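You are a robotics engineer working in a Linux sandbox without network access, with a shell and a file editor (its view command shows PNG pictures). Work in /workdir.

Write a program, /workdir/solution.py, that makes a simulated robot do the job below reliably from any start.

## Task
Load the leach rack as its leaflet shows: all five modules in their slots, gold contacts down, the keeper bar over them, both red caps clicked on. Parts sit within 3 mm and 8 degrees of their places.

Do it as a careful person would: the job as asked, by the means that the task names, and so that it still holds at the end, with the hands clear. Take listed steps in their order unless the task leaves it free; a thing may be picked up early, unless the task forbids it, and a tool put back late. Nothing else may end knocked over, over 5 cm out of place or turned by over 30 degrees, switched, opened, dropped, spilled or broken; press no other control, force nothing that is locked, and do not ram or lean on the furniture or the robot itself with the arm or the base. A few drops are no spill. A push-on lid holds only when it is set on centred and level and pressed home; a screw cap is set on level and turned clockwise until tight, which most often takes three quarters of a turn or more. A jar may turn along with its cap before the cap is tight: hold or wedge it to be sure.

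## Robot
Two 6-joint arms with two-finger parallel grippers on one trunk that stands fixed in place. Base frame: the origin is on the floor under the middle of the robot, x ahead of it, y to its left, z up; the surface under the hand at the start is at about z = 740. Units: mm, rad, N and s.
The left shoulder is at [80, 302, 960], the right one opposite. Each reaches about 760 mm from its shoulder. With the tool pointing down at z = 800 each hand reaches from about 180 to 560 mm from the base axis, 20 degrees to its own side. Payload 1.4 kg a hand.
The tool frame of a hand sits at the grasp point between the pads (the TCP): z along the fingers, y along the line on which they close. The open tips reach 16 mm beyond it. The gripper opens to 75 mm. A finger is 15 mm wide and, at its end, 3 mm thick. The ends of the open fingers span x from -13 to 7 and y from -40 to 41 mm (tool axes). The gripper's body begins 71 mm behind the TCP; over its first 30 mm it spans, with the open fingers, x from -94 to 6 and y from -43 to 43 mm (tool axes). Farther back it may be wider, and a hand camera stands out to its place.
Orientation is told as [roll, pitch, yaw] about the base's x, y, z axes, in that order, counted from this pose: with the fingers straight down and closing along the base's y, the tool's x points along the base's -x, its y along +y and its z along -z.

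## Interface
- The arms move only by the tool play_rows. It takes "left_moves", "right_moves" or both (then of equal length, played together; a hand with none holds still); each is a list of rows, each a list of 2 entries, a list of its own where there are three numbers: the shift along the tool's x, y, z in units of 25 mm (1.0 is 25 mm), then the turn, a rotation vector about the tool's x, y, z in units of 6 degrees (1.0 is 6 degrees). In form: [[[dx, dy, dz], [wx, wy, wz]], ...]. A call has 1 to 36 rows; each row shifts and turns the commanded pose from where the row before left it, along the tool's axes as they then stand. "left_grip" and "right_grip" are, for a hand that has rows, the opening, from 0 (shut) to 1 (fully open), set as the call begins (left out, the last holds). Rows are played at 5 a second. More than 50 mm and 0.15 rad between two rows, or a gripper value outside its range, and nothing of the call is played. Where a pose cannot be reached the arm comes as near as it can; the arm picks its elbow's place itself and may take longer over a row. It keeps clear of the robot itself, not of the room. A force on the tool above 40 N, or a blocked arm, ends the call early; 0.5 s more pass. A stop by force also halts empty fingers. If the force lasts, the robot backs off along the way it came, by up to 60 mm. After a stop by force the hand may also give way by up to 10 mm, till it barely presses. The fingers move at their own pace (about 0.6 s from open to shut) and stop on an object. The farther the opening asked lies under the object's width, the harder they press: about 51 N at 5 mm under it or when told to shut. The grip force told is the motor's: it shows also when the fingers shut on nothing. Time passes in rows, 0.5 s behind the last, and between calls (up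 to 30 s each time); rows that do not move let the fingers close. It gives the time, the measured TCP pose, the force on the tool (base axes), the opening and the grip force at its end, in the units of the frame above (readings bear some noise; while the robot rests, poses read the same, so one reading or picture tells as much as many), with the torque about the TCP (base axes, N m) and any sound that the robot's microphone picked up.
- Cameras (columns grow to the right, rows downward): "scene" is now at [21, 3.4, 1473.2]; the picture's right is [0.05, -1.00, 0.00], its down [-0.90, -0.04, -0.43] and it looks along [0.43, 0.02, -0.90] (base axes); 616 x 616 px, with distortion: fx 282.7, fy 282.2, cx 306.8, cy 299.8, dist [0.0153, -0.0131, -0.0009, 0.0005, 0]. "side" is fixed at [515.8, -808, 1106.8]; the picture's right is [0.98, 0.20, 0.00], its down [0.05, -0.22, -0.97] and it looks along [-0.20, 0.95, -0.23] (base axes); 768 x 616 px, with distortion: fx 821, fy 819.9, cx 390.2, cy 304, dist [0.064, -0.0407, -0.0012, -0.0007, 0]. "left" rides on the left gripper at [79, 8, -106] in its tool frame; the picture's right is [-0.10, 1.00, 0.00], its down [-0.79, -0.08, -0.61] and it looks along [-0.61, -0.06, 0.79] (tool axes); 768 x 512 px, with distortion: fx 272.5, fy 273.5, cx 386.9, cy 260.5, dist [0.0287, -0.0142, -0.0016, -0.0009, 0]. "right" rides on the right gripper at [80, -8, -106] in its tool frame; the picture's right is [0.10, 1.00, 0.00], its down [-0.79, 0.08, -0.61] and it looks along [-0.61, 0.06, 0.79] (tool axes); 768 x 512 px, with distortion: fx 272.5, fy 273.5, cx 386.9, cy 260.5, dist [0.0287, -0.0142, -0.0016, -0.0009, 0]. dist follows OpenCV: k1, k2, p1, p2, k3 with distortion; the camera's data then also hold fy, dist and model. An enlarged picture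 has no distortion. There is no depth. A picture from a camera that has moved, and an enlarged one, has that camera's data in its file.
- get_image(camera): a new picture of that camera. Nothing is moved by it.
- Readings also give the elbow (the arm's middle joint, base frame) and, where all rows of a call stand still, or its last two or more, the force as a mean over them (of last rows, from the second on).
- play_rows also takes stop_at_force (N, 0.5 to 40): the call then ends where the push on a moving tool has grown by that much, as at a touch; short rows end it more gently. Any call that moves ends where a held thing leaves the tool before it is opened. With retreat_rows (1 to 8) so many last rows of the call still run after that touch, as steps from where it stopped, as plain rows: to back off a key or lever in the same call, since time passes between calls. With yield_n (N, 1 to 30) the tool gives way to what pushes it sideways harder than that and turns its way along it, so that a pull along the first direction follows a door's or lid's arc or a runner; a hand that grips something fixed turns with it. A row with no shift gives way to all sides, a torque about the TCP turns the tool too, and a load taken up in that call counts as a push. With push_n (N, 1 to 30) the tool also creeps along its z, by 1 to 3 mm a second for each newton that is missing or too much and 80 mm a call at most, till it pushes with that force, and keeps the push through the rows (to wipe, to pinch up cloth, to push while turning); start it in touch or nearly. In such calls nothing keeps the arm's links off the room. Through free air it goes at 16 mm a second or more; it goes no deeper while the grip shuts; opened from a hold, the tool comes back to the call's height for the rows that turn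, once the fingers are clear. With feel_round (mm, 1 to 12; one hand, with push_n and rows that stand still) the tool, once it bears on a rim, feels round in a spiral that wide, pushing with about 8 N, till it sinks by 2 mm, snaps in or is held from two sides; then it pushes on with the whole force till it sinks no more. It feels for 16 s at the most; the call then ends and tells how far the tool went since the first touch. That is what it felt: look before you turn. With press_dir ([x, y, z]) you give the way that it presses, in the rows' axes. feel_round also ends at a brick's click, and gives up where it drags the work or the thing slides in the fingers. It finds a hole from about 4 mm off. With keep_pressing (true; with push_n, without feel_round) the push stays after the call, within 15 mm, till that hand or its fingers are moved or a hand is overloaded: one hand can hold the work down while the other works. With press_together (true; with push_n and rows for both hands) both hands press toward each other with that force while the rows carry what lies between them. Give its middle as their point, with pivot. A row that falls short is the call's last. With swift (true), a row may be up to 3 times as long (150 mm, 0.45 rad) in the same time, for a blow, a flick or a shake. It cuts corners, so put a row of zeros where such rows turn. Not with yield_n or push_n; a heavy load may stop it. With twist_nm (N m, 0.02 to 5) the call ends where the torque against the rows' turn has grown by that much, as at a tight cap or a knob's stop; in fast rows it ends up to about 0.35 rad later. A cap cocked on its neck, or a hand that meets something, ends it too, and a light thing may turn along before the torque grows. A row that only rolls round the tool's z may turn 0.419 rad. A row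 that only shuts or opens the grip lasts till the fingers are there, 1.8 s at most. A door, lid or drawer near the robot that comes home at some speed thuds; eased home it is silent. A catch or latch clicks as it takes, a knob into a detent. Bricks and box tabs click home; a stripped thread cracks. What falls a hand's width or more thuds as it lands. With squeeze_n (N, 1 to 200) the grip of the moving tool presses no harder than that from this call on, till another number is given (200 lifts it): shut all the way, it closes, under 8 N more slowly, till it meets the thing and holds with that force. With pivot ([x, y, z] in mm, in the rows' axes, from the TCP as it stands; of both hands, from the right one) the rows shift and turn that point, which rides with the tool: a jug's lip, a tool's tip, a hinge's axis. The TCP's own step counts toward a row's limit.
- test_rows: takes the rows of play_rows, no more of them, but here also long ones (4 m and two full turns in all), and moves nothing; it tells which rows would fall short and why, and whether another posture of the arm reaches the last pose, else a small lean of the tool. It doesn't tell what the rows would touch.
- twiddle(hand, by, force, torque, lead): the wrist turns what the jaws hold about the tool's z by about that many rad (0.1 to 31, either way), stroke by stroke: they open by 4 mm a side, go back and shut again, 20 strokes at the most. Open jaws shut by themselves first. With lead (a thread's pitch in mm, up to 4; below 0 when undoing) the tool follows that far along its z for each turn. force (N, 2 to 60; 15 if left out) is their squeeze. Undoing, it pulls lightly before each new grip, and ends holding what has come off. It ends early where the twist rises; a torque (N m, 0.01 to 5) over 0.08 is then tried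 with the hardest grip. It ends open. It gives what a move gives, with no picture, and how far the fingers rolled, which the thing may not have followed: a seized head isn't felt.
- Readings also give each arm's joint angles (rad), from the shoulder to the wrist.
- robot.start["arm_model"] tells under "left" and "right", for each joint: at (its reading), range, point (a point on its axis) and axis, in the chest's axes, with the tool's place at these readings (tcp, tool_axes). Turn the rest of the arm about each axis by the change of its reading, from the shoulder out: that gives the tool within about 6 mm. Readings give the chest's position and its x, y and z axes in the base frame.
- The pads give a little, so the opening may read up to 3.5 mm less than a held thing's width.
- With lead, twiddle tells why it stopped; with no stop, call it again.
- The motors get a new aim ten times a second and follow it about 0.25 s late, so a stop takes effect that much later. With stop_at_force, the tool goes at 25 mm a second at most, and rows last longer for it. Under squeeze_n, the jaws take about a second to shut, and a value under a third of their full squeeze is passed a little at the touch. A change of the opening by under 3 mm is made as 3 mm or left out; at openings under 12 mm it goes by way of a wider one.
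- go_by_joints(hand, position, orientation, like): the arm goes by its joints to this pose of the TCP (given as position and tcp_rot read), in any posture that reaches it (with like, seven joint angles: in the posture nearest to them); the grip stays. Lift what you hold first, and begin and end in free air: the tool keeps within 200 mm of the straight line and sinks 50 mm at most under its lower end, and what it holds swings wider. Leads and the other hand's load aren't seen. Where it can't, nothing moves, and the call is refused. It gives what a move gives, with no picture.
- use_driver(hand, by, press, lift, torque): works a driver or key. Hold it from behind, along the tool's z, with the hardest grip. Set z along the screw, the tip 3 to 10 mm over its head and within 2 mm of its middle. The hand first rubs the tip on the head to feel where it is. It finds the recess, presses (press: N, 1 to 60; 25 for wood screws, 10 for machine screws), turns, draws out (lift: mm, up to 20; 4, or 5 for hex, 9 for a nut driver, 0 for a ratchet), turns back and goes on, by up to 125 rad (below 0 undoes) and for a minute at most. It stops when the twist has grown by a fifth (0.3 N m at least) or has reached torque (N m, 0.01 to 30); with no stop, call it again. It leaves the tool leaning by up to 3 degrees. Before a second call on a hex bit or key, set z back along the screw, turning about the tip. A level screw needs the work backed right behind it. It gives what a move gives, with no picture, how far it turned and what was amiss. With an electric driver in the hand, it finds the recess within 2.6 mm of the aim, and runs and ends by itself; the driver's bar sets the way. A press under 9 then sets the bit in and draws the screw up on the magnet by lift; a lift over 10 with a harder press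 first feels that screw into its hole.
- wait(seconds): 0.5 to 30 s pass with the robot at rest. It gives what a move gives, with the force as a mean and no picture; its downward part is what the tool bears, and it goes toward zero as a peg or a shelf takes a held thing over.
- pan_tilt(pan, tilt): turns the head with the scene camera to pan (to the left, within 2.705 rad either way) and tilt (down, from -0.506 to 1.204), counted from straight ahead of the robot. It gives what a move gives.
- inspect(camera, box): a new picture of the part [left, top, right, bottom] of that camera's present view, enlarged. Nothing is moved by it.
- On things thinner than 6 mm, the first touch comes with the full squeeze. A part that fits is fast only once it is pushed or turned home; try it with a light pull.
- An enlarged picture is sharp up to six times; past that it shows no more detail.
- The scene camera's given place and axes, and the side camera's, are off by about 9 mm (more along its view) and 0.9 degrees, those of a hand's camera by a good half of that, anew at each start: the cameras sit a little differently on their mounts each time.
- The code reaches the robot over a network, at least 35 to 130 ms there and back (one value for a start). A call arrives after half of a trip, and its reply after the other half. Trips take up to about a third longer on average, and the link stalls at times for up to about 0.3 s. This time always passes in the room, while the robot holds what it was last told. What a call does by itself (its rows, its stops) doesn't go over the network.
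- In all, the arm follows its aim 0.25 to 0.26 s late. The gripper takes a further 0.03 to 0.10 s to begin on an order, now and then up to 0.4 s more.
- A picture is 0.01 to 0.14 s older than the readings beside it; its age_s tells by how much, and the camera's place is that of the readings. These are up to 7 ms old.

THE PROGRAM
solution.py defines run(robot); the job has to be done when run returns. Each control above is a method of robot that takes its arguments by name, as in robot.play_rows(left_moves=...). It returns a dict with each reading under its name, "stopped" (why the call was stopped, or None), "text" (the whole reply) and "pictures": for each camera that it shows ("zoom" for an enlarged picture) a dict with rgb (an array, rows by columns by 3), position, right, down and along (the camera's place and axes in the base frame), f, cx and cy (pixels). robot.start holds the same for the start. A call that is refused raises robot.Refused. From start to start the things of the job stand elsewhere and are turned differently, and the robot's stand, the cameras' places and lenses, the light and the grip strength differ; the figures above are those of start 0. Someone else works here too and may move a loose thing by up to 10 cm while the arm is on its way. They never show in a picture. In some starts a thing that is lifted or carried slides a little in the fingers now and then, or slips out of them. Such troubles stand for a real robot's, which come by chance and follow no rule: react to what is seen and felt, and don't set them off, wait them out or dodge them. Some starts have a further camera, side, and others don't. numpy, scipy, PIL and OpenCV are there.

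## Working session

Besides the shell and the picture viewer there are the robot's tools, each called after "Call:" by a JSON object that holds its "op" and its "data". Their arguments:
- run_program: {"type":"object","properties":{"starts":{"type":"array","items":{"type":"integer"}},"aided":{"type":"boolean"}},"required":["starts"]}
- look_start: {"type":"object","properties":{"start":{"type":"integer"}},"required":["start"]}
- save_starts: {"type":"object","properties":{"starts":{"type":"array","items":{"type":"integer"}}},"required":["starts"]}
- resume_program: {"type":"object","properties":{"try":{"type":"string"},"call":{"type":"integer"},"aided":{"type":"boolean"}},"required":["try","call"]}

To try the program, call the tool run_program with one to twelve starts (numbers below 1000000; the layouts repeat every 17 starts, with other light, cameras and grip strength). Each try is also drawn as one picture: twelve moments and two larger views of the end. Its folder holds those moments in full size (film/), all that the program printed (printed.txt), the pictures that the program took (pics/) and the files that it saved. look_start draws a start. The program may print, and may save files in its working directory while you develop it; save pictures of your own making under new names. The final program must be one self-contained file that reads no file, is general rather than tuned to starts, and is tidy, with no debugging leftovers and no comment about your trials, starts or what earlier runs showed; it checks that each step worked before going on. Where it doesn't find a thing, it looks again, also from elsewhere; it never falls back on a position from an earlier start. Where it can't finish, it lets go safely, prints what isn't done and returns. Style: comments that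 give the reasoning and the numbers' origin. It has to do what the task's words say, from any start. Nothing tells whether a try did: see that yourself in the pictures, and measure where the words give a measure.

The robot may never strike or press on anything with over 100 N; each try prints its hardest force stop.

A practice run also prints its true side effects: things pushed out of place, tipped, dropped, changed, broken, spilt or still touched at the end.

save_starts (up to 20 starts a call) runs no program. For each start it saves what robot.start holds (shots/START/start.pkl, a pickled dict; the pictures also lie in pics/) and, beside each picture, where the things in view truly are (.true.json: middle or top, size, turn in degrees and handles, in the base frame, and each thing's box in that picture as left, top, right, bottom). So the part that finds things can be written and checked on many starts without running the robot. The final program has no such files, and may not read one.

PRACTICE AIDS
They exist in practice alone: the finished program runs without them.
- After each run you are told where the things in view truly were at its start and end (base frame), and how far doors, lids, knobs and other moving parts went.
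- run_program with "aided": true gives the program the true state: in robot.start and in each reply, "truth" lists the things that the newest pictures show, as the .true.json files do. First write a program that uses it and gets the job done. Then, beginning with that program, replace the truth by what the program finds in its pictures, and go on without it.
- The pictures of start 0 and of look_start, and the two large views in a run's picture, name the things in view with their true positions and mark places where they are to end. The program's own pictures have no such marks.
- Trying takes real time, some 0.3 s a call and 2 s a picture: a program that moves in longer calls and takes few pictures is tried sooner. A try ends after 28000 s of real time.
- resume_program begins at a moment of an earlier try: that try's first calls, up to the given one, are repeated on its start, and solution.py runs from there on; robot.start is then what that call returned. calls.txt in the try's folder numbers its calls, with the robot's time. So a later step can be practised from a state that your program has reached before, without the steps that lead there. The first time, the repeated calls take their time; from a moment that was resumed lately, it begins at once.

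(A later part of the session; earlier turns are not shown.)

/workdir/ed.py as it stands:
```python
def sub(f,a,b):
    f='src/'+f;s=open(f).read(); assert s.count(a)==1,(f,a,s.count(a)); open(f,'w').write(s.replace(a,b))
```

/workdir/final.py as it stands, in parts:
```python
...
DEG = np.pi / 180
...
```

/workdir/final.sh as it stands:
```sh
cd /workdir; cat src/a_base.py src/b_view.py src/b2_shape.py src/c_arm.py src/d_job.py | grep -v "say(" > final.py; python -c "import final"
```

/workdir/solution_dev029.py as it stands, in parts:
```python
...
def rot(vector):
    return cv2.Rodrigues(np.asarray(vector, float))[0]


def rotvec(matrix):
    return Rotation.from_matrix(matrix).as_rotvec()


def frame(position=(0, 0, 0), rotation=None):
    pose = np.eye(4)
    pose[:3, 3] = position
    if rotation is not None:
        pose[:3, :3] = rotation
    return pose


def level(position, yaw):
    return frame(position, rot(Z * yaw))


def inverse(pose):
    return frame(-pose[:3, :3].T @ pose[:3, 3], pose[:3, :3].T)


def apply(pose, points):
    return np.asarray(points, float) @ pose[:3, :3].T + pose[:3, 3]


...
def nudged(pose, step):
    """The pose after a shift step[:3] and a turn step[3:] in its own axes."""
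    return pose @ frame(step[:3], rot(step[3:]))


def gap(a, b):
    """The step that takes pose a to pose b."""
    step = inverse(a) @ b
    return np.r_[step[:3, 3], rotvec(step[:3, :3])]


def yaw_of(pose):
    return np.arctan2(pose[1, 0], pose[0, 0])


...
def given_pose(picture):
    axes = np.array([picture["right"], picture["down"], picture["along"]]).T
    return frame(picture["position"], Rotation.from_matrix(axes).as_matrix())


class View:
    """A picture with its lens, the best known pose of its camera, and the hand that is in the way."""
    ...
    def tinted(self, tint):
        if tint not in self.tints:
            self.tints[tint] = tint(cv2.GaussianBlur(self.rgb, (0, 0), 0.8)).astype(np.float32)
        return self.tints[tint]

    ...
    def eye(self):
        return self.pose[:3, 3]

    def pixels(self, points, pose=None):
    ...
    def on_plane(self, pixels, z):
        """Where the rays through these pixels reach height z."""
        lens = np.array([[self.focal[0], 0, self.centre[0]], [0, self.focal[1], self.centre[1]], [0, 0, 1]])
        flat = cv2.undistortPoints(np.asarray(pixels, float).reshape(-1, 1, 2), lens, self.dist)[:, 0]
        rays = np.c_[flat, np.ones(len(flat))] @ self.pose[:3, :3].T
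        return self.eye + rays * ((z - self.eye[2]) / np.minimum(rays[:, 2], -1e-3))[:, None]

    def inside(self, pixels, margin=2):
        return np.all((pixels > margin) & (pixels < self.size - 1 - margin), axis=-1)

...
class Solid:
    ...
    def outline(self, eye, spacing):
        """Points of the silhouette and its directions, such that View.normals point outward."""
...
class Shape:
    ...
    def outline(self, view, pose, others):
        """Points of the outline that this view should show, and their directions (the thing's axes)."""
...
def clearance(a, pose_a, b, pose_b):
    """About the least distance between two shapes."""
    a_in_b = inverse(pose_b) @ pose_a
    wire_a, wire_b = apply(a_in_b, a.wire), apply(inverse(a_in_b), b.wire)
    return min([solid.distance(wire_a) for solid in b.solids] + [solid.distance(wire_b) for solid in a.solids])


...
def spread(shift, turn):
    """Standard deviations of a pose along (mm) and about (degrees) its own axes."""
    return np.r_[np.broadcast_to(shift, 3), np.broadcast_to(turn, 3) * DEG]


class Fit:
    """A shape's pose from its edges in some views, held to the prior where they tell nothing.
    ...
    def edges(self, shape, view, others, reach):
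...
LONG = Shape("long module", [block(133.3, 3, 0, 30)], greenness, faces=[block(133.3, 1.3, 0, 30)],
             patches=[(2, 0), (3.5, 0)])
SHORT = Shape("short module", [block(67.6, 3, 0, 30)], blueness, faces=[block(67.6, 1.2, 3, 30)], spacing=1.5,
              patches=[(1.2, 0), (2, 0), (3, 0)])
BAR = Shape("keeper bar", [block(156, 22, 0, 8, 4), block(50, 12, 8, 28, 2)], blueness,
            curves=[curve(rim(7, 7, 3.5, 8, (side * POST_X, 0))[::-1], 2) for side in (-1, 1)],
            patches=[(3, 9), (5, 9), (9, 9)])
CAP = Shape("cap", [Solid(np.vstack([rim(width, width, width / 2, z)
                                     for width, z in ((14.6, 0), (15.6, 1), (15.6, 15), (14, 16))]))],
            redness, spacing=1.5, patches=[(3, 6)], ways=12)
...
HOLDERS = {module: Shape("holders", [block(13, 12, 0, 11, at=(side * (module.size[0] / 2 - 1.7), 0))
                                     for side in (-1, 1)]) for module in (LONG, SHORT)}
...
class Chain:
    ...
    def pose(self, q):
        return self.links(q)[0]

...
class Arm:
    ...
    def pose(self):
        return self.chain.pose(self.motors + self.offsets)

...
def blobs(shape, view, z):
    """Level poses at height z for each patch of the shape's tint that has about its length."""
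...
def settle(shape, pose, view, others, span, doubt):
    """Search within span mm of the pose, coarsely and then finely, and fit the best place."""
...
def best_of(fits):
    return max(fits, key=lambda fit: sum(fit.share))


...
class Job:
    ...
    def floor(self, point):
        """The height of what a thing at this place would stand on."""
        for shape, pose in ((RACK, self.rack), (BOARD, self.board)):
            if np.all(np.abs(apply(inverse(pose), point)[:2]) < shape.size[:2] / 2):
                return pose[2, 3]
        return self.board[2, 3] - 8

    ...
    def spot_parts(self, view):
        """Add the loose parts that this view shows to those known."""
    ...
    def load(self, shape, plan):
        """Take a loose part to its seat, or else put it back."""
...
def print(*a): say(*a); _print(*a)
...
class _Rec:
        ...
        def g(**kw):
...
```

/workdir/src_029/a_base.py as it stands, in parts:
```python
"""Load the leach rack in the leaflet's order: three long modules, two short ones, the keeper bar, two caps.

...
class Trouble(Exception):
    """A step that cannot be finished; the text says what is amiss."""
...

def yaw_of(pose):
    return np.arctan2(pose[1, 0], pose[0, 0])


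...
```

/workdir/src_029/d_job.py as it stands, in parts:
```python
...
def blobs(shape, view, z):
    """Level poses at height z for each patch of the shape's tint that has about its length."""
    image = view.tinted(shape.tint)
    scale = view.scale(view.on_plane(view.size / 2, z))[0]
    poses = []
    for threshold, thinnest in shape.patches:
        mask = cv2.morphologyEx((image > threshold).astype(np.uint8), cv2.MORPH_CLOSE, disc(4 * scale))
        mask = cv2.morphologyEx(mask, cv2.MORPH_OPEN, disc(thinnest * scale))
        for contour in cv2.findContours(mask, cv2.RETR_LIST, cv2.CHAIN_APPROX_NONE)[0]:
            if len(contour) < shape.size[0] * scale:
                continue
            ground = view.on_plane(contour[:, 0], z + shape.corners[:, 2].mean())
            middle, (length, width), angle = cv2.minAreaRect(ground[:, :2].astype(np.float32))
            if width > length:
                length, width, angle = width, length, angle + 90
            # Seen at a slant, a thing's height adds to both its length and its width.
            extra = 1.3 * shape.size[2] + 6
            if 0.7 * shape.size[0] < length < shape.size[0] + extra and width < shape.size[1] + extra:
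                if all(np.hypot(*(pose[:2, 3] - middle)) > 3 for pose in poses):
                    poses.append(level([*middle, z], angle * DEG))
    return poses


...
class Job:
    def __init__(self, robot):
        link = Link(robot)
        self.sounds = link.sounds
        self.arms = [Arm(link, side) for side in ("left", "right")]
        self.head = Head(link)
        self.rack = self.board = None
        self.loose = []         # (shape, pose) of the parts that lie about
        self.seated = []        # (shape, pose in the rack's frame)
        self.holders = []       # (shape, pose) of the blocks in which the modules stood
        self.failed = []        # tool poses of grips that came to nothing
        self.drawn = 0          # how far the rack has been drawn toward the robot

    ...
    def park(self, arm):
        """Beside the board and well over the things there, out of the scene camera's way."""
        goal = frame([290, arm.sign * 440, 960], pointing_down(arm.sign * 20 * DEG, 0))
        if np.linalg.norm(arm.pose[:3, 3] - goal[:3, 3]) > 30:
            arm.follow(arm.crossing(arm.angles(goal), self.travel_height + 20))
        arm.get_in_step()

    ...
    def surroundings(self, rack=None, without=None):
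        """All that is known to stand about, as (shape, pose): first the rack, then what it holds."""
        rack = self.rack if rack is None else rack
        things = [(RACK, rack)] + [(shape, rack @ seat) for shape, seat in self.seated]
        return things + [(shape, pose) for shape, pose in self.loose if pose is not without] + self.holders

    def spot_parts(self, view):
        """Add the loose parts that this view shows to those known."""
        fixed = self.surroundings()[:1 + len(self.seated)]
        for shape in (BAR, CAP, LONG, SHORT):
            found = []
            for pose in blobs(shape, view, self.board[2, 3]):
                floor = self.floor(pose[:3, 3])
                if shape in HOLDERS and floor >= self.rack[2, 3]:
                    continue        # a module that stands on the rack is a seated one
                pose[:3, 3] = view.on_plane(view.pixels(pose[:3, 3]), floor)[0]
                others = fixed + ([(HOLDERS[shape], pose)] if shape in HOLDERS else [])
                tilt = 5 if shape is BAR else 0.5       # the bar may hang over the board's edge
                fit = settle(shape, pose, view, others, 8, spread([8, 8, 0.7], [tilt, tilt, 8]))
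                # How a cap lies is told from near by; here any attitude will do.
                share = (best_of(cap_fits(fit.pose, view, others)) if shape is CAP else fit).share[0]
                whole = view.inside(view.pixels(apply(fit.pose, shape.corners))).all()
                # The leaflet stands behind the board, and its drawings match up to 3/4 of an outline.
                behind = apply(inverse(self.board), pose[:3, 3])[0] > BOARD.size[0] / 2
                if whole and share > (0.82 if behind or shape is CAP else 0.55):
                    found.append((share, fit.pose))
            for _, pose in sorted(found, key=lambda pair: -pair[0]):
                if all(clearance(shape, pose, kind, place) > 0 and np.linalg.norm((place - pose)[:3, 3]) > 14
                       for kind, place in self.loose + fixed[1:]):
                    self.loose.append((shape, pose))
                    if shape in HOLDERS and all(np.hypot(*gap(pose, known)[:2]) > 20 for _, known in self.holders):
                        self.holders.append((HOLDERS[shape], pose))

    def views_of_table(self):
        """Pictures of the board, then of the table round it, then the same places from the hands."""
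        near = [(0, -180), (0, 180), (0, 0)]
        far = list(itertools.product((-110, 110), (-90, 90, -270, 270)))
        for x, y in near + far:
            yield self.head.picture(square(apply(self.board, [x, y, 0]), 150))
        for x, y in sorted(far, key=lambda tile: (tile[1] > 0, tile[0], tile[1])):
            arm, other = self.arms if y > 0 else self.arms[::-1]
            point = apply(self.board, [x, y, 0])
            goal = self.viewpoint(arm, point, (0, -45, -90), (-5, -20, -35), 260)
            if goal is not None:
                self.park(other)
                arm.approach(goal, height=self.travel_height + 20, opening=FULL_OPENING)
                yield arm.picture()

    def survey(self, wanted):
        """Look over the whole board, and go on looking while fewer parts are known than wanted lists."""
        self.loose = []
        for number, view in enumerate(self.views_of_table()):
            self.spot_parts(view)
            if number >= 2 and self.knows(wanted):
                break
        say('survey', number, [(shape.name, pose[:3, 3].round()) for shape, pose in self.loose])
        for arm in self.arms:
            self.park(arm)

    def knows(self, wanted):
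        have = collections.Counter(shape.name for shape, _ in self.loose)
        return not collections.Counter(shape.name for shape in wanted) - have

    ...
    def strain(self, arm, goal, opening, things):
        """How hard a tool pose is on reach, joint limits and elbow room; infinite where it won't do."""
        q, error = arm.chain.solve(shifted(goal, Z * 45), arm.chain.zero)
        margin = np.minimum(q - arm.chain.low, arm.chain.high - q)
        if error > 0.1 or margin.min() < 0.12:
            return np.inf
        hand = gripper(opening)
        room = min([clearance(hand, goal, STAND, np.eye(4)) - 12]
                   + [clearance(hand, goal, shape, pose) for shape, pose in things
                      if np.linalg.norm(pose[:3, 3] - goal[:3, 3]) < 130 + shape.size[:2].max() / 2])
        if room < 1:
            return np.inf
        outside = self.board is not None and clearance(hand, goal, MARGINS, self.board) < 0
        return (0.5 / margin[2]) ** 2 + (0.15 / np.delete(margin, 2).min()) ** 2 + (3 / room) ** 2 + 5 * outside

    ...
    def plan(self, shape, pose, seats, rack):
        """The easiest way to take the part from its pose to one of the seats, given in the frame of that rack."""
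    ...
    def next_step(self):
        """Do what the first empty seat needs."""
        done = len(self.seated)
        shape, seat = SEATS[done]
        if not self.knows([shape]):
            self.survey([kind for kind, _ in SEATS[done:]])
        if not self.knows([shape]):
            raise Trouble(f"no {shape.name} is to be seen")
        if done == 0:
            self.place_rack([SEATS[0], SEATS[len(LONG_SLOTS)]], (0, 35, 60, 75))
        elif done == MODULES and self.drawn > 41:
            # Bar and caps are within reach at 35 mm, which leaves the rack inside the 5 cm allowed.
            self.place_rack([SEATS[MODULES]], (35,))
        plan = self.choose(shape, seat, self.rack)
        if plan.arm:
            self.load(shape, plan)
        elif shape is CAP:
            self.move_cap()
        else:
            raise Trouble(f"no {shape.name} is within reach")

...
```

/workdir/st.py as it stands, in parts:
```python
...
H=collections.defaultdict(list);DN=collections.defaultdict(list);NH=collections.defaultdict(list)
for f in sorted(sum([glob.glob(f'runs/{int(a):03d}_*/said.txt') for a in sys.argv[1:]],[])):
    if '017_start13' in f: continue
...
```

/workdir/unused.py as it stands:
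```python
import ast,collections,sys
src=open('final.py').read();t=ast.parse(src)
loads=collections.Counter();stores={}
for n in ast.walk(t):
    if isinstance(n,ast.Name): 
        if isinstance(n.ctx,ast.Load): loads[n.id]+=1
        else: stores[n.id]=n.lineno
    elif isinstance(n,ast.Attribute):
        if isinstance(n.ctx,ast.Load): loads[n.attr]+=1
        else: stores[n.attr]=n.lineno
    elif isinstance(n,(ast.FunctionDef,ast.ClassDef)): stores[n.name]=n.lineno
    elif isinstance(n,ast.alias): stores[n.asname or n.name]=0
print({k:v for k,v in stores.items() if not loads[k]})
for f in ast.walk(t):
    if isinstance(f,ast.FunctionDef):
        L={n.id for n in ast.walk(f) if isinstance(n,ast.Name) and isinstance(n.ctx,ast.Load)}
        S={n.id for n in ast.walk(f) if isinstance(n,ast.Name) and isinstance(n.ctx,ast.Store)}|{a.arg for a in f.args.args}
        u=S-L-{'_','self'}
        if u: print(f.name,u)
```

View /workdir/v/s416.png

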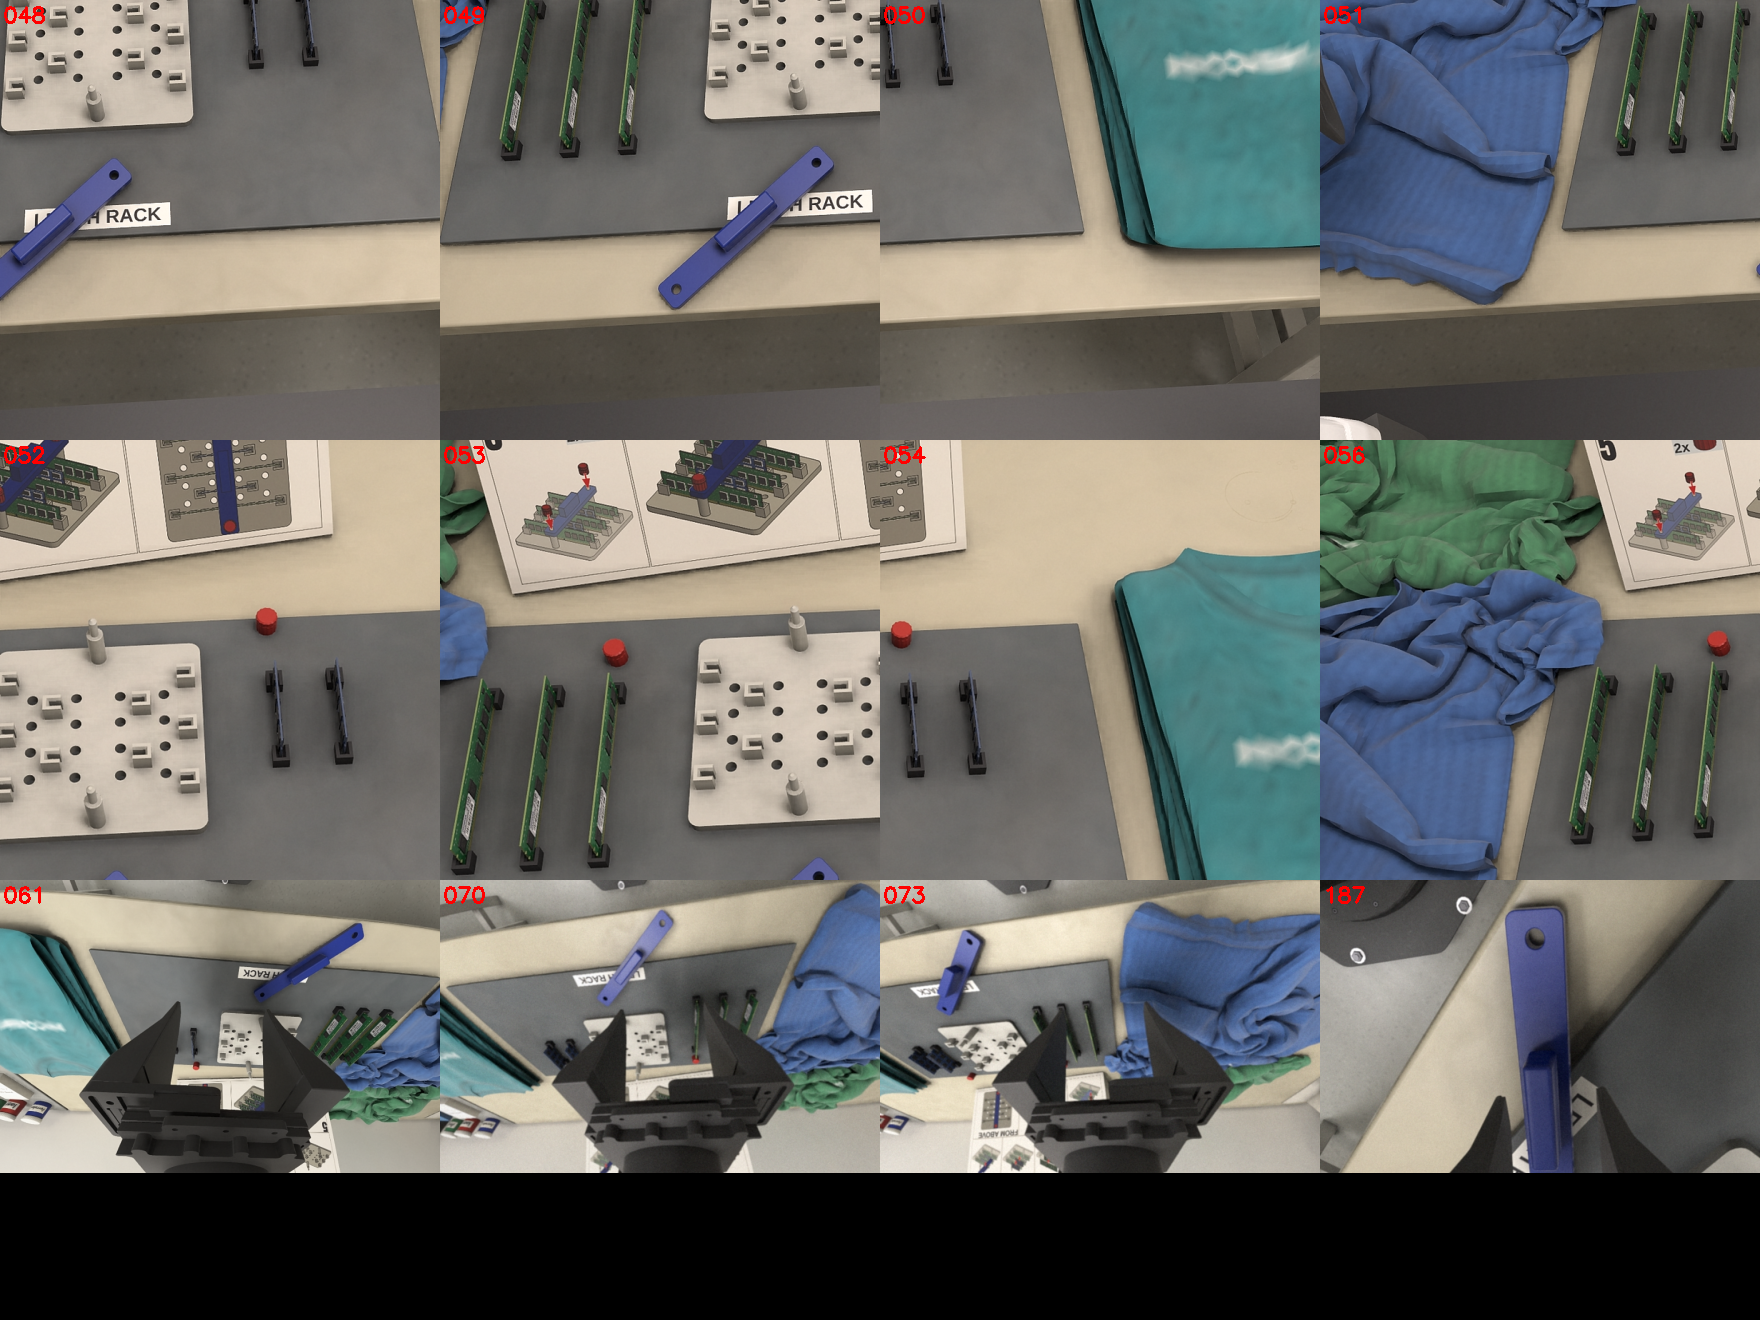

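```bash
cd /workdir && cat > t31.py <<'E'
# offline survey on a run's saved pictures
import sys,glob,json,os,importlib,cv2,numpy as np
S=importlib.import_module(os.environ.get('MOD','final'))
RK={0:(420,70),1:(520,-80),5:(520,-80),2:(470,-30),10:(470,-30),3:(570,20),4:(470,20),9:(470,20),6:(420,-80),7:(420,-80),8:(470,70),12:(470,70),15:(470,70),11:(520,-30),13:(420,-30),14:(470,-130),16:(420,20)}
def pic(f):
    p=json.load(open(f[:-4]+'.json'));p['rgb']=cv2.imread(f)[:,:,::-1].copy();return p
def setup(d):
    start=int(d.split('start')[1].rstrip('/'));fs=sorted(glob.glob(d+'/pics/*.png'));fs=[f for f in fs if '/000_' not in f]
    k=max(i for i,f in enumerate(fs[:17]) if f.endswith('_right.png'))
    zs=fs[k+1:]
    p=pic(zs[0]);v=S.View(p,S.given_pose(p))
    c=v.on_plane(v.size/2,757)[0]
    by=S.best_of(S.settle(S.RACK,S.level(c,0),v,[],15,S.spread(15,2)) for _ in (0,)).pose
    rack=S.level([*RK[start%17],757],0)
    def misfit(x):
        moved=S.nudged(v.pose,x)@S.inverse(v.pose)@by
        return np.r_[S.gap(rack,moved)/S.spread([.2,.2,.7],[.3,.3,.1]),x/S.spread([10,10,20],1)]
    err=S.nudged(np.eye(4),S.least_squares(misfit,np.zeros(6)).x)
    J=S.Job.__new__(S.Job);J.rack=rack;J.board=rack@S.frame([-30,0,-8]);J.loose=[];J.seated=[];J.holders=[];J.failed=[];J.finds=[]
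    tiles=[]
    for f in zs[3:14]:
        if not f.endswith('zoom.png'):break
        p=pic(f)
        if abs(p['position'][2]-v.pose[2,3])>50:break
        tiles.append((f,p))
    return J,err,tiles
def show(J): return '; '.join('%s %d %d %d'%(s.name[:5],*p[:2,3].round(),round(np.degrees(S.yaw_of(p)))) for s,p in J.loose)
if __name__=='__main__':
    J,err,tiles=setup(sys.argv[1])
    for f,p in tiles:
        J.spot_parts(S.View(p,S.given_pose(p)@err));print(f[-12:-9],show(J))
E
python t31.py runs/031_start416
```

```text
045 cap 565 -58 176; short 485 -61 -180; short 483 -106 -179
046 cap 565 -58 176; short 485 -61 -180; short 483 -106 -179; cap 539 208 20; long  440 295 -180; long  440 250 0; long  440 205 -180; short 287 133 132
047 cap 565 -58 176; short 485 -61 -180; short 483 -106 -179; cap 539 208 20; long  440 295 -180; long  440 250 0; long  440 205 -180; short 287 133 132
048 cap 565 -58 176; short 485 -61 -180; short 483 -106 -179; cap 539 208 20; long  440 295 -180; long  440 250 0; long  440 205 -180; short 287 133 132
049 cap 565 -58 176; short 485 -61 -180; short 483 -106 -179; cap 539 208 20; long  440 295 -180; long  440 250 0; long  440 205 -180; short 287 133 132
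050 cap 565 -58 176; short 485 -61 -180; short 483 -106 -179; cap 539 208 20; long  440 295 -180; long  440 250 0; long  440 205 -180; short 287 133 132
051 cap 565 -58 176; short 485 -61 -180; short 483 -106 -179; cap 539 208 20; long  440 295 -180; long  440 250 0; long  440 205 -180; short 287 133 132
052 cap 565 -58 176; short 485 -61 -180; short 483 -106 -179; cap 539 208 20; long  440 295 -180; long  440 250 0; long  440 205 -180; short 287 133 132
053 cap 565 -58 176; short 485 -61 -180; short 483 -106 -179; cap 539 208 20; long  440 295 -180; long  440 250 0; long  440 205 -180; short 287 133 132
054 cap 565 -58 176; short 485 -61 -180; short 483 -106 -179; cap 539 208 20; long  440 295 -180; long  440 250 0; long  440 205 -180; short 287 133 132
056 cap 565 -58 176; short 485 -61 -180; short 483 -106 -179; cap 539 208 20; long  440 295 -180; long  440 250 0; long  440 205 -180; short 287 133 132
```

```bash
cd /workdir && cp final.py final_030.py && grep -n "say(" src/d_job.py | head -30; grep -n "def spot_parts" -A 62 src/d_job.py | grep -n "say\|note" ; cat ed.py; grep -ln "def blobs" src/*
```

```text
86:    say('     attitude', np.round([standing.share[0], top, hole_up, lying.share[0], end, hole, facing], 2))
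348:        say('survey', number, [(shape.name, pose[:3, 3].round()) for shape, pose in self.loose])
375:            if seat is expected[-1][1]: say('  check', len(_Rec.log), shape.name, rise.round(1), np.round(fit.share, 2))
441:        say(shape.name, arm.side, round(plan.cost, 2), pose[:3, 3].round(), 'lean', round(np.arcsin(plan.grasp[0, 2]) / DEG), plan.grasp[:3, 3].round(1), plan.opening, 'yaws', round(yaw_of(plan.pose) / DEG), round(yaw_of(plan.seat) / DEG), shape.ways)
457:                    say('   lies otherwise', kind.ways, kind is CAP, place[:3, 3].round(), round(yaw_of(place) / DEG))
463:            say('   take', len(_Rec.log), rise, dg(off), np.round(alone.share + fit.share, 2), dg(gap(plan.pose, pose)))
523:                    say('     slid', step)
524:        say('   measure', len(_Rec.log), np.round(by_hand.share + by_head.share, 2), dg(gap(self.rack, rack)), np.round(fit.share, 2), dg(gap(part, fit.pose)))
542:            say('  hover', off.ravel().round(1))
550:            say('  down', dg(gap(rack @ plan.seat, arm.pose @ held)), arm.reply[arm.side + '_contact_force'])
555:                    say('  pressed', dg(gap(rack @ plan.seat, arm.pose @ held)))
569:            say('  press', force, arm.reply[arm.side + '_contact_force'], self.sounds["snap"])
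581:                say('TROUBLE in lower', len(_Rec.log), trouble)
649:        say('place_rack', costs)
674:        say('rack now', self.rack[:3, 3], yaw_of(self.rack) / DEG, self.drawn)
705:                say('TROUBLE', len(_Rec.log), trouble)
709:        say(self.rack[:3, 3], round(yaw_of(self.rack) / DEG, 1), [a.offsets.round(3) for a in self.arms])
718:                say('TROUBLE', len(_Rec.log), trouble)
50:348-        say('survey', number, [(shape.name, pose[:3, 3].round()) for shape, pose in self.loose])
def sub(f,a,b):
    f='src/'+f;s=open(f).read(); assert s.count(a)==1,(f,a,s.count(a)); open(f,'w').write(s.replace(a,b))
src/d_job.py
```

```bash
cd /workdir && python - <<'E'
from ed import sub
sub('d_job.py','''    """Level poses at height z for each patch of the shape's tint that has about its length."""''',
'''    """Level poses at height z for each whole patch of the shape's tint that has about its length."""''')
sub('d_job.py','''            if len(contour) < shape.size[0] * scale:
''','''            if len(contour) < shape.size[0] * scale or not view.inside(contour[:, 0], 0).all():
''')
sub('d_job.py','''        """Add the loose parts that this view shows to those known."""
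        fixed = self.surroundings()[:1 + len(self.seated)]
        for shape in (BAR, CAP, LONG, SHORT):
            found = []
            for pose''','''        """What looks like a loose part in this view, as (shape, pose), the best match first."""
        fixed, found = self.surroundings()[:1 + len(self.seated)], []
        for shape in (BAR, CAP, LONG, SHORT):
            for pose''')
sub('d_job.py','''                    found.append((share, fit.pose))
            for _, pose in sorted(found, key=lambda pair: -pair[0]):
                if all(clearance(shape, pose, kind, place) > 0 and np.linalg.norm((place - pose)[:3, 3]) > 14
                       for kind, place in self.loose + fixed[1:]):
                    self.loose.append((shape, pose))
                    if shape in HOLDERS and all(np.hypot(*gap(pose, known)[:2]) > 20 for _, known in self.holders):
                        self.holders.append((HOLDERS[shape], pose))
''','''                    found.append((share, shape, fit.pose))
        return [(shape, pose) for _, shape, pose in sorted(found, key=lambda find: -find[0])]

    def sift(self, finds):
        """One find for each thing. Of two in one place the longer counts: a piece of the bar is blue like a module."""
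        kept, seated = [], self.surroundings()[1:1 + len(self.seated)]
        for shape, pose in sorted(finds, key=lambda find: -find[0].size[0]):
            if any(name == shape.name and apart(pose, place) < 10 for name, place in self.vacant):
                continue
            if all(clearance(shape, pose, kind, place) > 0 and apart(pose, place) > 14 for kind, place in kept + seated):
                kept.append((shape, pose))
        return kept
''')
sub('d_job.py','''        for x, y in near + far:
            yield self.head''','''        between = list(itertools.product((-110, 110), (0, -180, 180)))     # so that one picture has the whole bar
        for x, y in near + far + between:
            yield self.head''')
sub('d_job.py','''        self.loose = []
        for number, view in enumerate(self.views_of_table()):
            self.spot_parts(view)
''','''        self.loose, finds = [], []
        for number, view in enumerate(self.views_of_table()):
            finds += self.spot_parts(view)
            self.loose = self.sift(finds)
''')
s=open('src/d_job.py').read()
i=s.index("def survey");print(s[i:i+900])
E
grep -n "np.linalg.norm((" src/*.py; grep -n "not where it was" -B3 -A3 src/d_job.py | sed -n 1,12p
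```

```text
def survey(self, wanted):
        """Look over the whole board, and go on looking while fewer parts are known than wanted lists."""
        self.loose, finds = [], []
        for number, view in enumerate(self.views_of_table()):
            finds += self.spot_parts(view)
            self.loose = self.sift(finds)
            if number >= 2 and self.knows(wanted):
                break
        say('survey', number, [(shape.name, pose[:3, 3].round()) for shape, pose in self.loose])
        for arm in self.arms:
            self.park(arm)

    def knows(self, wanted):
        have = collections.Counter(shape.name for shape, _ in self.loose)
        return not collections.Counter(shape.name for shape in wanted) - have

    def take_stock(self):
        """With the hands out of the way, see where the rack stands and how many seats are filled."""
        for arm in self.arms:
            self.p
src/d_job.py:448:        self.loose = [pair for pair in self.loose if np.linalg.norm((pair[1] - pose)[:3, 3]) > 1]
src/d_job.py:494:            if np.linalg.norm((arm.pose - goal)[:3, 3]) < 8:
src/d_job.py:598:            if shape is CAP and np.linalg.norm((self.rack @ plan.seat - plan.pose)[:3, 3]) < 4:
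468-            off = gap(pose @ frame(plan.grasp[:3, 3]), arm.pose @ frame(rotation=plan.grasp[:3, :3].T))
469-            say('   take', len(_Rec.log), rise, dg(off), np.round(alone.share + fit.share, 2), dg(gap(plan.pose, pose)))
470-            if max(alone.share[0], fit.share[-1]) < 0.3:
471:                raise Trouble(f"the {shape.name} is not where it was")
472-            if not rise and np.all(np.abs(off[:3]) < [2.5, 2, 1.5]):
473-                break
474-        arm.grip(0)
--
508-        by_head = settle(RACK, self.rack, far, hidden, 6, STANDING)
509-        # The arm may hide the plate from the scene camera, and the modules may hide it from a low hand.
510-        if by_hand.share[0] < 0.5 and by_head.share[0] < 0.7:
511:            raise Trouble("the rack is not where it was")
```

```bash
cd /workdir && python - <<'E'
from ed import sub
sub('d_job.py','''            if number >= 2 and self.knows(wanted):
                break
''','''            if number >= 2 and self.knows(wanted):
                break
        for shape, pose in self.loose:
            if shape in HOLDERS and all(apart(pose, known) > 20 for _, known in self.holders):
                self.holders.append((HOLDERS[shape], pose))
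''')
sub('d_job.py','np.linalg.norm((pair[1] - pose)[:3, 3]) > 1]','apart(pair[1], pose) > 1]')
sub('d_job.py','np.linalg.norm((arm.pose - goal)[:3, 3]) < 8','apart(arm.pose, goal) < 8')
sub('d_job.py','np.linalg.norm((self.rack @ plan.seat - plan.pose)[:3, 3]) < 4','apart(self.rack @ plan.seat, plan.pose) < 4')
sub('d_job.py','np.linalg.norm(arm.pose[:3, 3] - goal[:3, 3]) > 30','apart(arm.pose, goal) > 30')
sub('d_job.py','np.linalg.norm(pose[:3, 3] - goal[:3, 3]) < 130','apart(pose, goal) < 130')
sub('a_base.py','''def yaw_of(pose):''','''def apart(a, b):
    return np.linalg.norm(a[:3, 3] - b[:3, 3])


def yaw_of(pose):''')
sub('d_job.py','''            if max(alone.share[0], fit.share[-1]) < 0.3:
''','''            if max(alone.share[0], fit.share[-1]) < 0.3:
                self.vacant.append((shape.name, plan.pose))
''')
sub('d_job.py','''        self.drawn = 0          # how''','''        self.vacant = []        # (name, pose) where a close look did not show the part after all
        self.drawn = 0          # how''')
sub('d_job.py','''        if not self.knows([shape]):
            raise Trouble(f"no {shape.name} is to be seen")''','''        if not self.knows([shape]):
            self.vacant = []        # perhaps it was the close look that erred
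            raise Trouble(f"no {shape.name} is to be seen")''')
sub('d_job.py','''            if all(clearance(shape, pose, kind, place) > 0 and apart(pose, place) > 14 for kind, place in kept + seated):
''','''            if all(apart(pose, place) > 14 and clearance(shape, pose, kind, place) > 0 for kind, place in kept + full):
''')
sub('d_job.py','kept, seated = [], self.surroundings()','kept, full = [], self.surroundings()')
E
sh final.sh; awk 'length>120' final.py; python unused.py
cat > t32.py <<'E'
# survey regression on saved pictures: whole tiles and random crops; list finds that are not true things
from t31 import *
from multiprocessing import Pool
def crop(p,rng):
    h,w=p['rgb'].shape[:2];cw,ch=rng.integers(int(.45*w),w),rng.integers(int(.45*h),h);x,y=rng.integers(0,w-cw+1),rng.integers(0,h-ch+1)
    q=dict(p);q['rgb']=p['rgb'][y:y+ch,x:x+cw].copy();q['cx']=p['cx']-x;q['cy']=p['cy']-y;return q
def one(d):
    try: J,err,tiles=setup(d)
    except Exception as e: return d+' setup '+repr(e)[:60]
    J.vacant=[];finds=[];out=''
    for f,p in tiles:
        finds+=J.spot_parts(S.View(p,S.given_pose(p)@err))
    J.loose=J.sift(finds);c=S.collections.Counter(s.name for s,_ in J.loose)
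    cnt=[c[n] for n in('long module','short module','keeper bar','cap')]
    out='%s %d %s'%(d[5:],len(tiles),cnt)
    if cnt!=[3,2,1,2]: out+=' !! '+show(J)
    rng=np.random.default_rng(1)
    for f,p in tiles[:5]:
        for _ in range(3):
            for s,pose in J.spot_parts(S.View(crop(p,rng),S.given_pose(p)@err)):
                if not any(s is k and S.apart(pose,pl)<15 for k,pl in J.loose): out+=' FALSE %s %s %s'%(f[-12:-9],s.name,pose[:2,3].round())
    return out
if __name__=='__main__':
    ds=[d for a in sys.argv[1:] for d in sorted(glob.glob(f'runs/{int(a):03d}_*'))]
    with Pool(os.cpu_count()) as P:
        for r in P.imap(one,ds): print(r,flush=True)
E
nproc; OMP_NUM_THREADS=1 timeout 560 python t32.py 30 31
```

```text
{'run': 1481, '__init__': 920, '_': 1116}
2
030_start300 4 [3, 2, 1, 2]
030_start301 3 [3, 2, 1, 2]
030_start302 3 [3, 2, 1, 2]
030_start303 3 [3, 2, 1, 2]
030_start304 3 [3, 2, 1, 2]
030_start305 3 [3, 2, 1, 2]
030_start306 3 [3, 2, 1, 2]
030_start307 3 [3, 2, 1, 2]
030_start308 3 [3, 2, 1, 2]
030_start309 3 [3, 2, 1, 2]
030_start310 3 [3, 2, 1, 2]
030_start311 3 [3, 2, 1, 2]
031_start412 3 [3, 2, 1, 2]
031_start413 3 [3, 2, 1, 2]
031_start414 3 [3, 2, 1, 2]
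031_start415 3 [3, 2, 1, 2]
031_start416 11 [3, 2, 0, 2] !! long  440 295 -180; long  440 250 0; long  440 205 -180; short 485 -61 -180; short 483 -106 -179; cap 565 -58 176; cap 539 208 20
031_start417 3 [3, 2, 1, 2]
031_start418 3 [3, 2, 1, 2]
031_start419 4 [3, 2, 1, 2]
031_start420 3 [3, 2, 1, 2]
031_start421 3 [3, 2, 1, 2]
031_start422 3 [3, 2, 1, 2]
031_start423 3 [3, 2, 1, 2]
```

```bash
cd /workdir && cat > t33.py <<'E'
from t31 import *
J,err,tiles=setup('runs/031_start416')
f,p=[t for t in tiles if '049' in t[0]][0]
v=S.View(p,S.given_pose(p)@err)
print(v.size)
im=p['rgb'][:,:,::-1].copy()
for pose in S.blobs(S.BAR,v,J.board[2,3]):
    print(pose[:3,3],np.degrees(S.yaw_of(pose)),J.floor(pose[:3,3]))
    for fl in (741,749):
        q=pose.copy();q[:3,3]=v.on_plane(v.pixels(pose[:3,3]),fl)[0]
        fit=S.settle(S.BAR,q,v,J.surroundings(),8,S.spread([8,8,.7],[5,5,8]))
        print(fl,fit.share,fit.pose[:3,3],S.gap(q,fit.pose),v.inside(v.pixels(S.apply(fit.pose,S.BAR.corners))).all())
t=v.tinted(S.blueness);print(np.percentile(t[t>1],[10,50,90]))
cv2.imwrite('v/a.png',np.hstack([im,np.dstack([(t>k)*255 for k in(3,5,9)]).astype(np.uint8)]))
E
python t33.py
```

```text
[616 616]
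[302.66934204 106.13038635 749.        ] 132.46136474609375 741.0
741 [np.float64(0.49514563106796117)] [306.78412571 109.60018564 741.06015027] [ 8.65384123e-01 -2.41076215e+00  6.01502707e-02 -2.99782690e-02
  1.56417652e-02 -7.29677615e-04] True
749 [np.float64(0.6067961165048543)] [304.44992135 107.45521535 749.09246135] [-0.22468673 -2.20797428  0.09246135 -0.01914841  0.03648719 -0.00835915] True
[4.43593297 6.64632058 8.71194677]
```

```bash
cd /workdir && cat >> t33.py <<'E'
def draw(fit,k=4):
    pts,found,n,strong=fit.edges(S.BAR,v,J.surroundings(),0.8)
    px=v.pixels(S.apply(fit.pose,pts));lo=(px.min(0)-10).astype(int);hi=(px.max(0)+10).astype(int)
    im=cv2.resize(p['rgb'][lo[1]:hi[1],lo[0]:hi[0],::-1],None,fx=k,fy=k,interpolation=cv2.INTER_CUBIC)
    for a,b,s in zip(px,found,strong):
        cv2.circle(im,tuple((((a-lo+.5)*k-.5)*16).astype(int)),24,(0,255,255),-1,cv2.LINE_AA,4)
        cv2.circle(im,tuple((((b-lo+.5)*k-.5)*16).astype(int)),24,(0,255,0) if s else (0,0,255),-1,cv2.LINE_AA,4)
    return im
cv2.imwrite('v/a.png',draw(fit))
for z in (.7,3,8):
  f2=S.Fit(S.BAR,fit.pose,S.spread([8,8,z],[5,5,8]),[v],J.surroundings());print(z,f2.share,f2.pose[:3,3],np.degrees(S.rotvec(f2.pose[:3,:3])))
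E
python t33.py
```

```text
[616 616]
[302.66934204 106.13038635 749.        ] 132.46136474609375 741.0
741 [np.float64(0.49514563106796117)] [306.78412571 109.60018564 741.06015027] [ 8.65384123e-01 -2.41076215e+00  6.01502707e-02 -2.99782690e-02
  1.56417652e-02 -7.29677615e-04] True
749 [np.float64(0.6067961165048543)] [304.44992135 107.45521535 749.09246135] [-0.22468673 -2.20797428  0.09246135 -0.01914841  0.03648719 -0.00835915] True
[4.43593297 6.64632058 8.71194677]
0.7 [np.float64(0.5882352941176471)] [304.59856932 107.46399568 749.13625211] [ -5.64601152  -0.31857039 131.21047928]
3 [np.float64(0.5833333333333334)] [304.43440229 107.42451798 749.58205776] [ -5.48395453  -0.48769809 131.29079406]
8 [np.float64(0.616504854368932)] [304.08230798 107.26910057 750.52778126] [ -5.02227443  -1.04882156 131.49432919]
```

View /workdir/v/a.png

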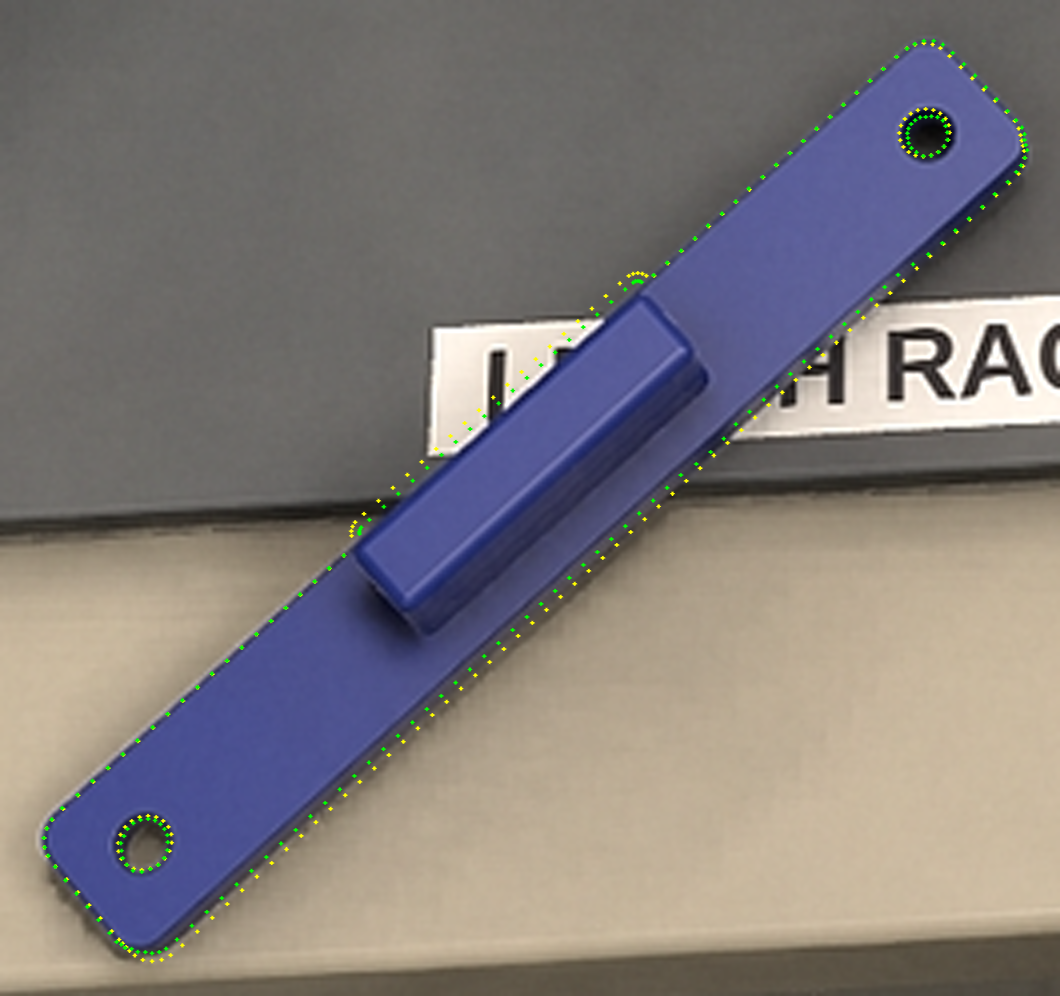

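```bash
cd /workdir && cat > t34.py <<'E'
from t31 import *
np.set_printoptions(suppress=True,precision=2,linewidth=170)
def one(d):
    try: J,err,tiles=setup(d)
    except Exception as e: return
    for f,p in tiles:
        v=S.View(p,S.given_pose(p)@err)
        for pose in S.blobs(S.BAR,v,J.board[2,3])[:1]:
            if pose[0,3]>J.board[0,3]+135: continue
            q=pose.copy();q[:3,3]=v.on_plane(v.pixels(pose[:3,3]),J.floor(pose[:3,3]))[0]
            old=S.settle(S.BAR,q,v,J.surroundings(),8,S.spread([8,8,.7],[5,5,8]))
            fs=[S.settle(S.BAR,q@S.frame(rotation=S.rot(S.X*r*S.DEG)),v,J.surroundings(),8,S.spread([8,8,4],[5,5,8])) for r in(0,-7,7)]
            b=S.best_of(fs);g=S.gap(S.level(b.pose[:3,3],S.yaw_of(b.pose)),b.pose)
            print(d[5:],int(d.split('start')[1])%17,f[-12:-9],'%.2f'%old.share[0],np.array([x.share[0] for x in fs]),b.pose[:3,3].round(1),np.degrees(g[3:5]).round(1),flush=True)
            return
for d in sorted(glob.glob('runs/0[23]*_start*')):
    n=int(d.split('start')[1].split('_')[0]) if d.split('start')[1].isdigit() else -1
    if n>=0 and (n%17 in(8,1) or d.startswith('runs/030')): one(d)
E
OMP_NUM_THREADS=1 timeout 560 python t34.py
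```

```text
021_start1 1 045 0.87 [0.86 0.9  0.71] [ 348.8 -217.3  742. ] [-8.   3.5]
021_start18 1 044 0.87 [0.87 0.91 0.72] [ 348.9 -217.2  742. ] [-8.   3.5]
023_start35 1 046 0.86 [0.86 0.9  0.72] [ 349.3 -217.2  742. ] [-7.8  3.6]
026_start42 8 052 0.49 [0.5  0.82 0.48] [307.4 109.8 742.4] [-7.8  2.3]
027_start52 1 046 0.86 [0.87 0.9  0.72] [ 348.8 -217.3  742. ] [-7.9  3.5]
028_start59 8 047 0.54 [0.54 0.79 0.52] [307.1 110.1 741.5] [-6.8  1.6]
028_start69 1 043 0.88 [0.87 0.92 0.71] [ 348.8 -217.1  742. ] [-8.   3.3]
029_start205 1 044 0.88 [0.88 0.91 0.72] [ 348.6 -217.3  742.1] [-7.8  3.7]
030_start300 11 045 0.92 [0.93 0.93 0.92] [ 356.5 -128.3  748.8] [-1.7 -1.2]
030_start301 12 046 0.96 [0.98 0.98 0.98] [306.8 -59.  747.6] [-1.5 -0.7]
030_start302 13 047 0.90 [0.9  0.74 0.94] [ 420.5 -262.6  749.8] [ 7.7 -0.1]
030_start303 14 045 0.88 [0.85 0.76 0.9 ] [ 469.8 -362.1  749.5] [ 3.9 -0.5]
030_start304 15 045 0.94 [0.94 0.81 0.91] [ 470.3 -161.9  749.3] [ 1.3 -0.2]
030_start305 16 050 0.78 [0.78 0.52 0.94] [ 420.3 -213.1  749.8] [ 7.9 -0. ]
030_start306 0 043 0.91 [0.91 0.79 0.77] [275.2 -80.  750. ] [-2.8  0.8]
030_start307 1 045 0.87 [0.87 0.9  0.75] [ 349.1 -217.2  742. ] [-7.9  3.6]
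030_start308 2 047 0.94 [0.94 0.77 0.59] [ 469.9 -262.1  749.4] [ 1.5 -0.3]
030_start309 3 040 0.88 [0.89 0.9  0.79] [ 463.1 -157.3  748.7] [-4.2 -0.3]
030_start310 4 045 0.93 [0.94 0.74 0.91] [ 440.1 -207.8  749.3] [ 0.2 -0.5]
030_start311 5 043 0.90 [0.88 0.76 0.91] [ 519.9 -311.7  749.5] [ 2.9 -0.4]
031_start416 8 049 0.50 [0.52 0.88 0.49] [307.  109.2 742.9] [-7.8  2.6]
```

```bash
cd /workdir && python - <<'E'
from ed import sub
sub('d_job.py','''                tilt = 5 if shape is BAR else 0.5       # the bar may hang over the board's edge
                fit = settle(shape, pose, view, others, 8, spread([8, 8, 0.7], [tilt, tilt, 8]))
''','''                doubt = spread([8, 8, 0.7], [5, 5, 8] if shape is BAR else [0.5, 0.5, 8])
                fit = settle(shape, pose, view, others, 8, doubt)
                if shape is BAR and fit.share[0] < 0.7:     # across the board's 8 mm edge it lies aslant
                    fit = best_of([fit] + [settle(shape, pose @ frame(rotation=rot(X * roll * DEG)),
                                                  view, others, 8, doubt) for roll in (-7, 7)])
''')
E
sh final.sh; awk 'length>120' final.py; OMP_NUM_THREADS=1 timeout 570 python t32.py 26 27 28 29 31 | awk '/!!|FALSE|setup/{print;next}{n++}END{print n" clean"}'
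```

```text
028_start57 3 [3, 3, 1, 2] !! keepe 421 -312 180; long  395 56 0; long  390 145 0; long  390 100 0; short 431 -255 -180; short 431 -210 -180; short 265 -74 90; cap 492 23 3; cap 308 -83 44
029_start206 3 [3, 2, 1, 2] FALSE 046 long module [467. 195.] FALSE 046 long module [467. 195.] FALSE 046 long module [467. 195.]
48 clean
```

```bash
cd /workdir && cat > t35.py <<'E'
from t31 import *
ims=[]
for d in sys.argv[1:]:
    J,err,tiles=setup(d);J.vacant=[]
    for f,p in tiles[:3]:
        v=S.View(p,S.given_pose(p)@err);im=p['rgb'][:,:,::-1].copy()
        for s,pose in J.spot_parts(v):
            if s not in S.HOLDERS: continue
            fit=S.Fit(s,pose,S.spread(.1,.1),[v],[(S.HOLDERS[s],pose)]);print(d[5:],f[-12:-9],s.name,pose[:2,3].round(),round(fit.share[0],2))
            for u in v.pixels(S.apply(pose,s.outline(v,pose,[])[0])): cv2.circle(im,tuple((u*16).astype(int)),12,(0,255,255),-1,cv2.LINE_AA,4)
        ims.append(im)
cv2.imwrite('v/a.png',np.vstack([np.hstack(ims[i:i+3]) for i in range(0,len(ims),3)]))
E
python t35.py runs/028_start57 runs/029_start206; grep -m2 survey runs/028_start57/said.txt | cut -c1-600
```

```text
028_start57 044 short module [ 431. -255.] 0.81
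028_start57 044 short module [ 431. -210.] 0.77
028_start57 045 long module [395.  56.] 0.92
028_start57 045 long module [390. 145.] 0.89
028_start57 045 long module [390. 100.] 0.8
028_start57 046 long module [395.  56.] 0.91
028_start57 046 short module [ 431. -210.] 0.79
028_start57 046 short module [265. -74.] 0.56
029_start206 045 short module [ 481. -205.] 0.74
029_start206 045 short module [ 482. -160.] 0.74
029_start206 046 long module [440. 195.] 1.0
029_start206 046 long module [440. 150.] 0.89
029_start206 046 long module [467. 195.] 0.75
029_start206 046 long module [441. 106.] 0.71
029_start206 047 short module [ 482. -160.] 0.73
029_start206 047 long module [441. 105.] 0.76
survey 2 [('keeper bar', array([ 412., -323.,  748.])), ('short module', array([ 424., -266.,  748.])), ('short module', array([ 426., -221.,  748.])), ('cap', array([495.,  10., 748.])), ('long module', array([398.,  46., 748.])), ('long module', array([397., 135., 748.])), ('long module', array([395.,  90., 748.])), ('cap', array([307., -90., 748.])), ('short module', array([264., -80., 748.]))]
```

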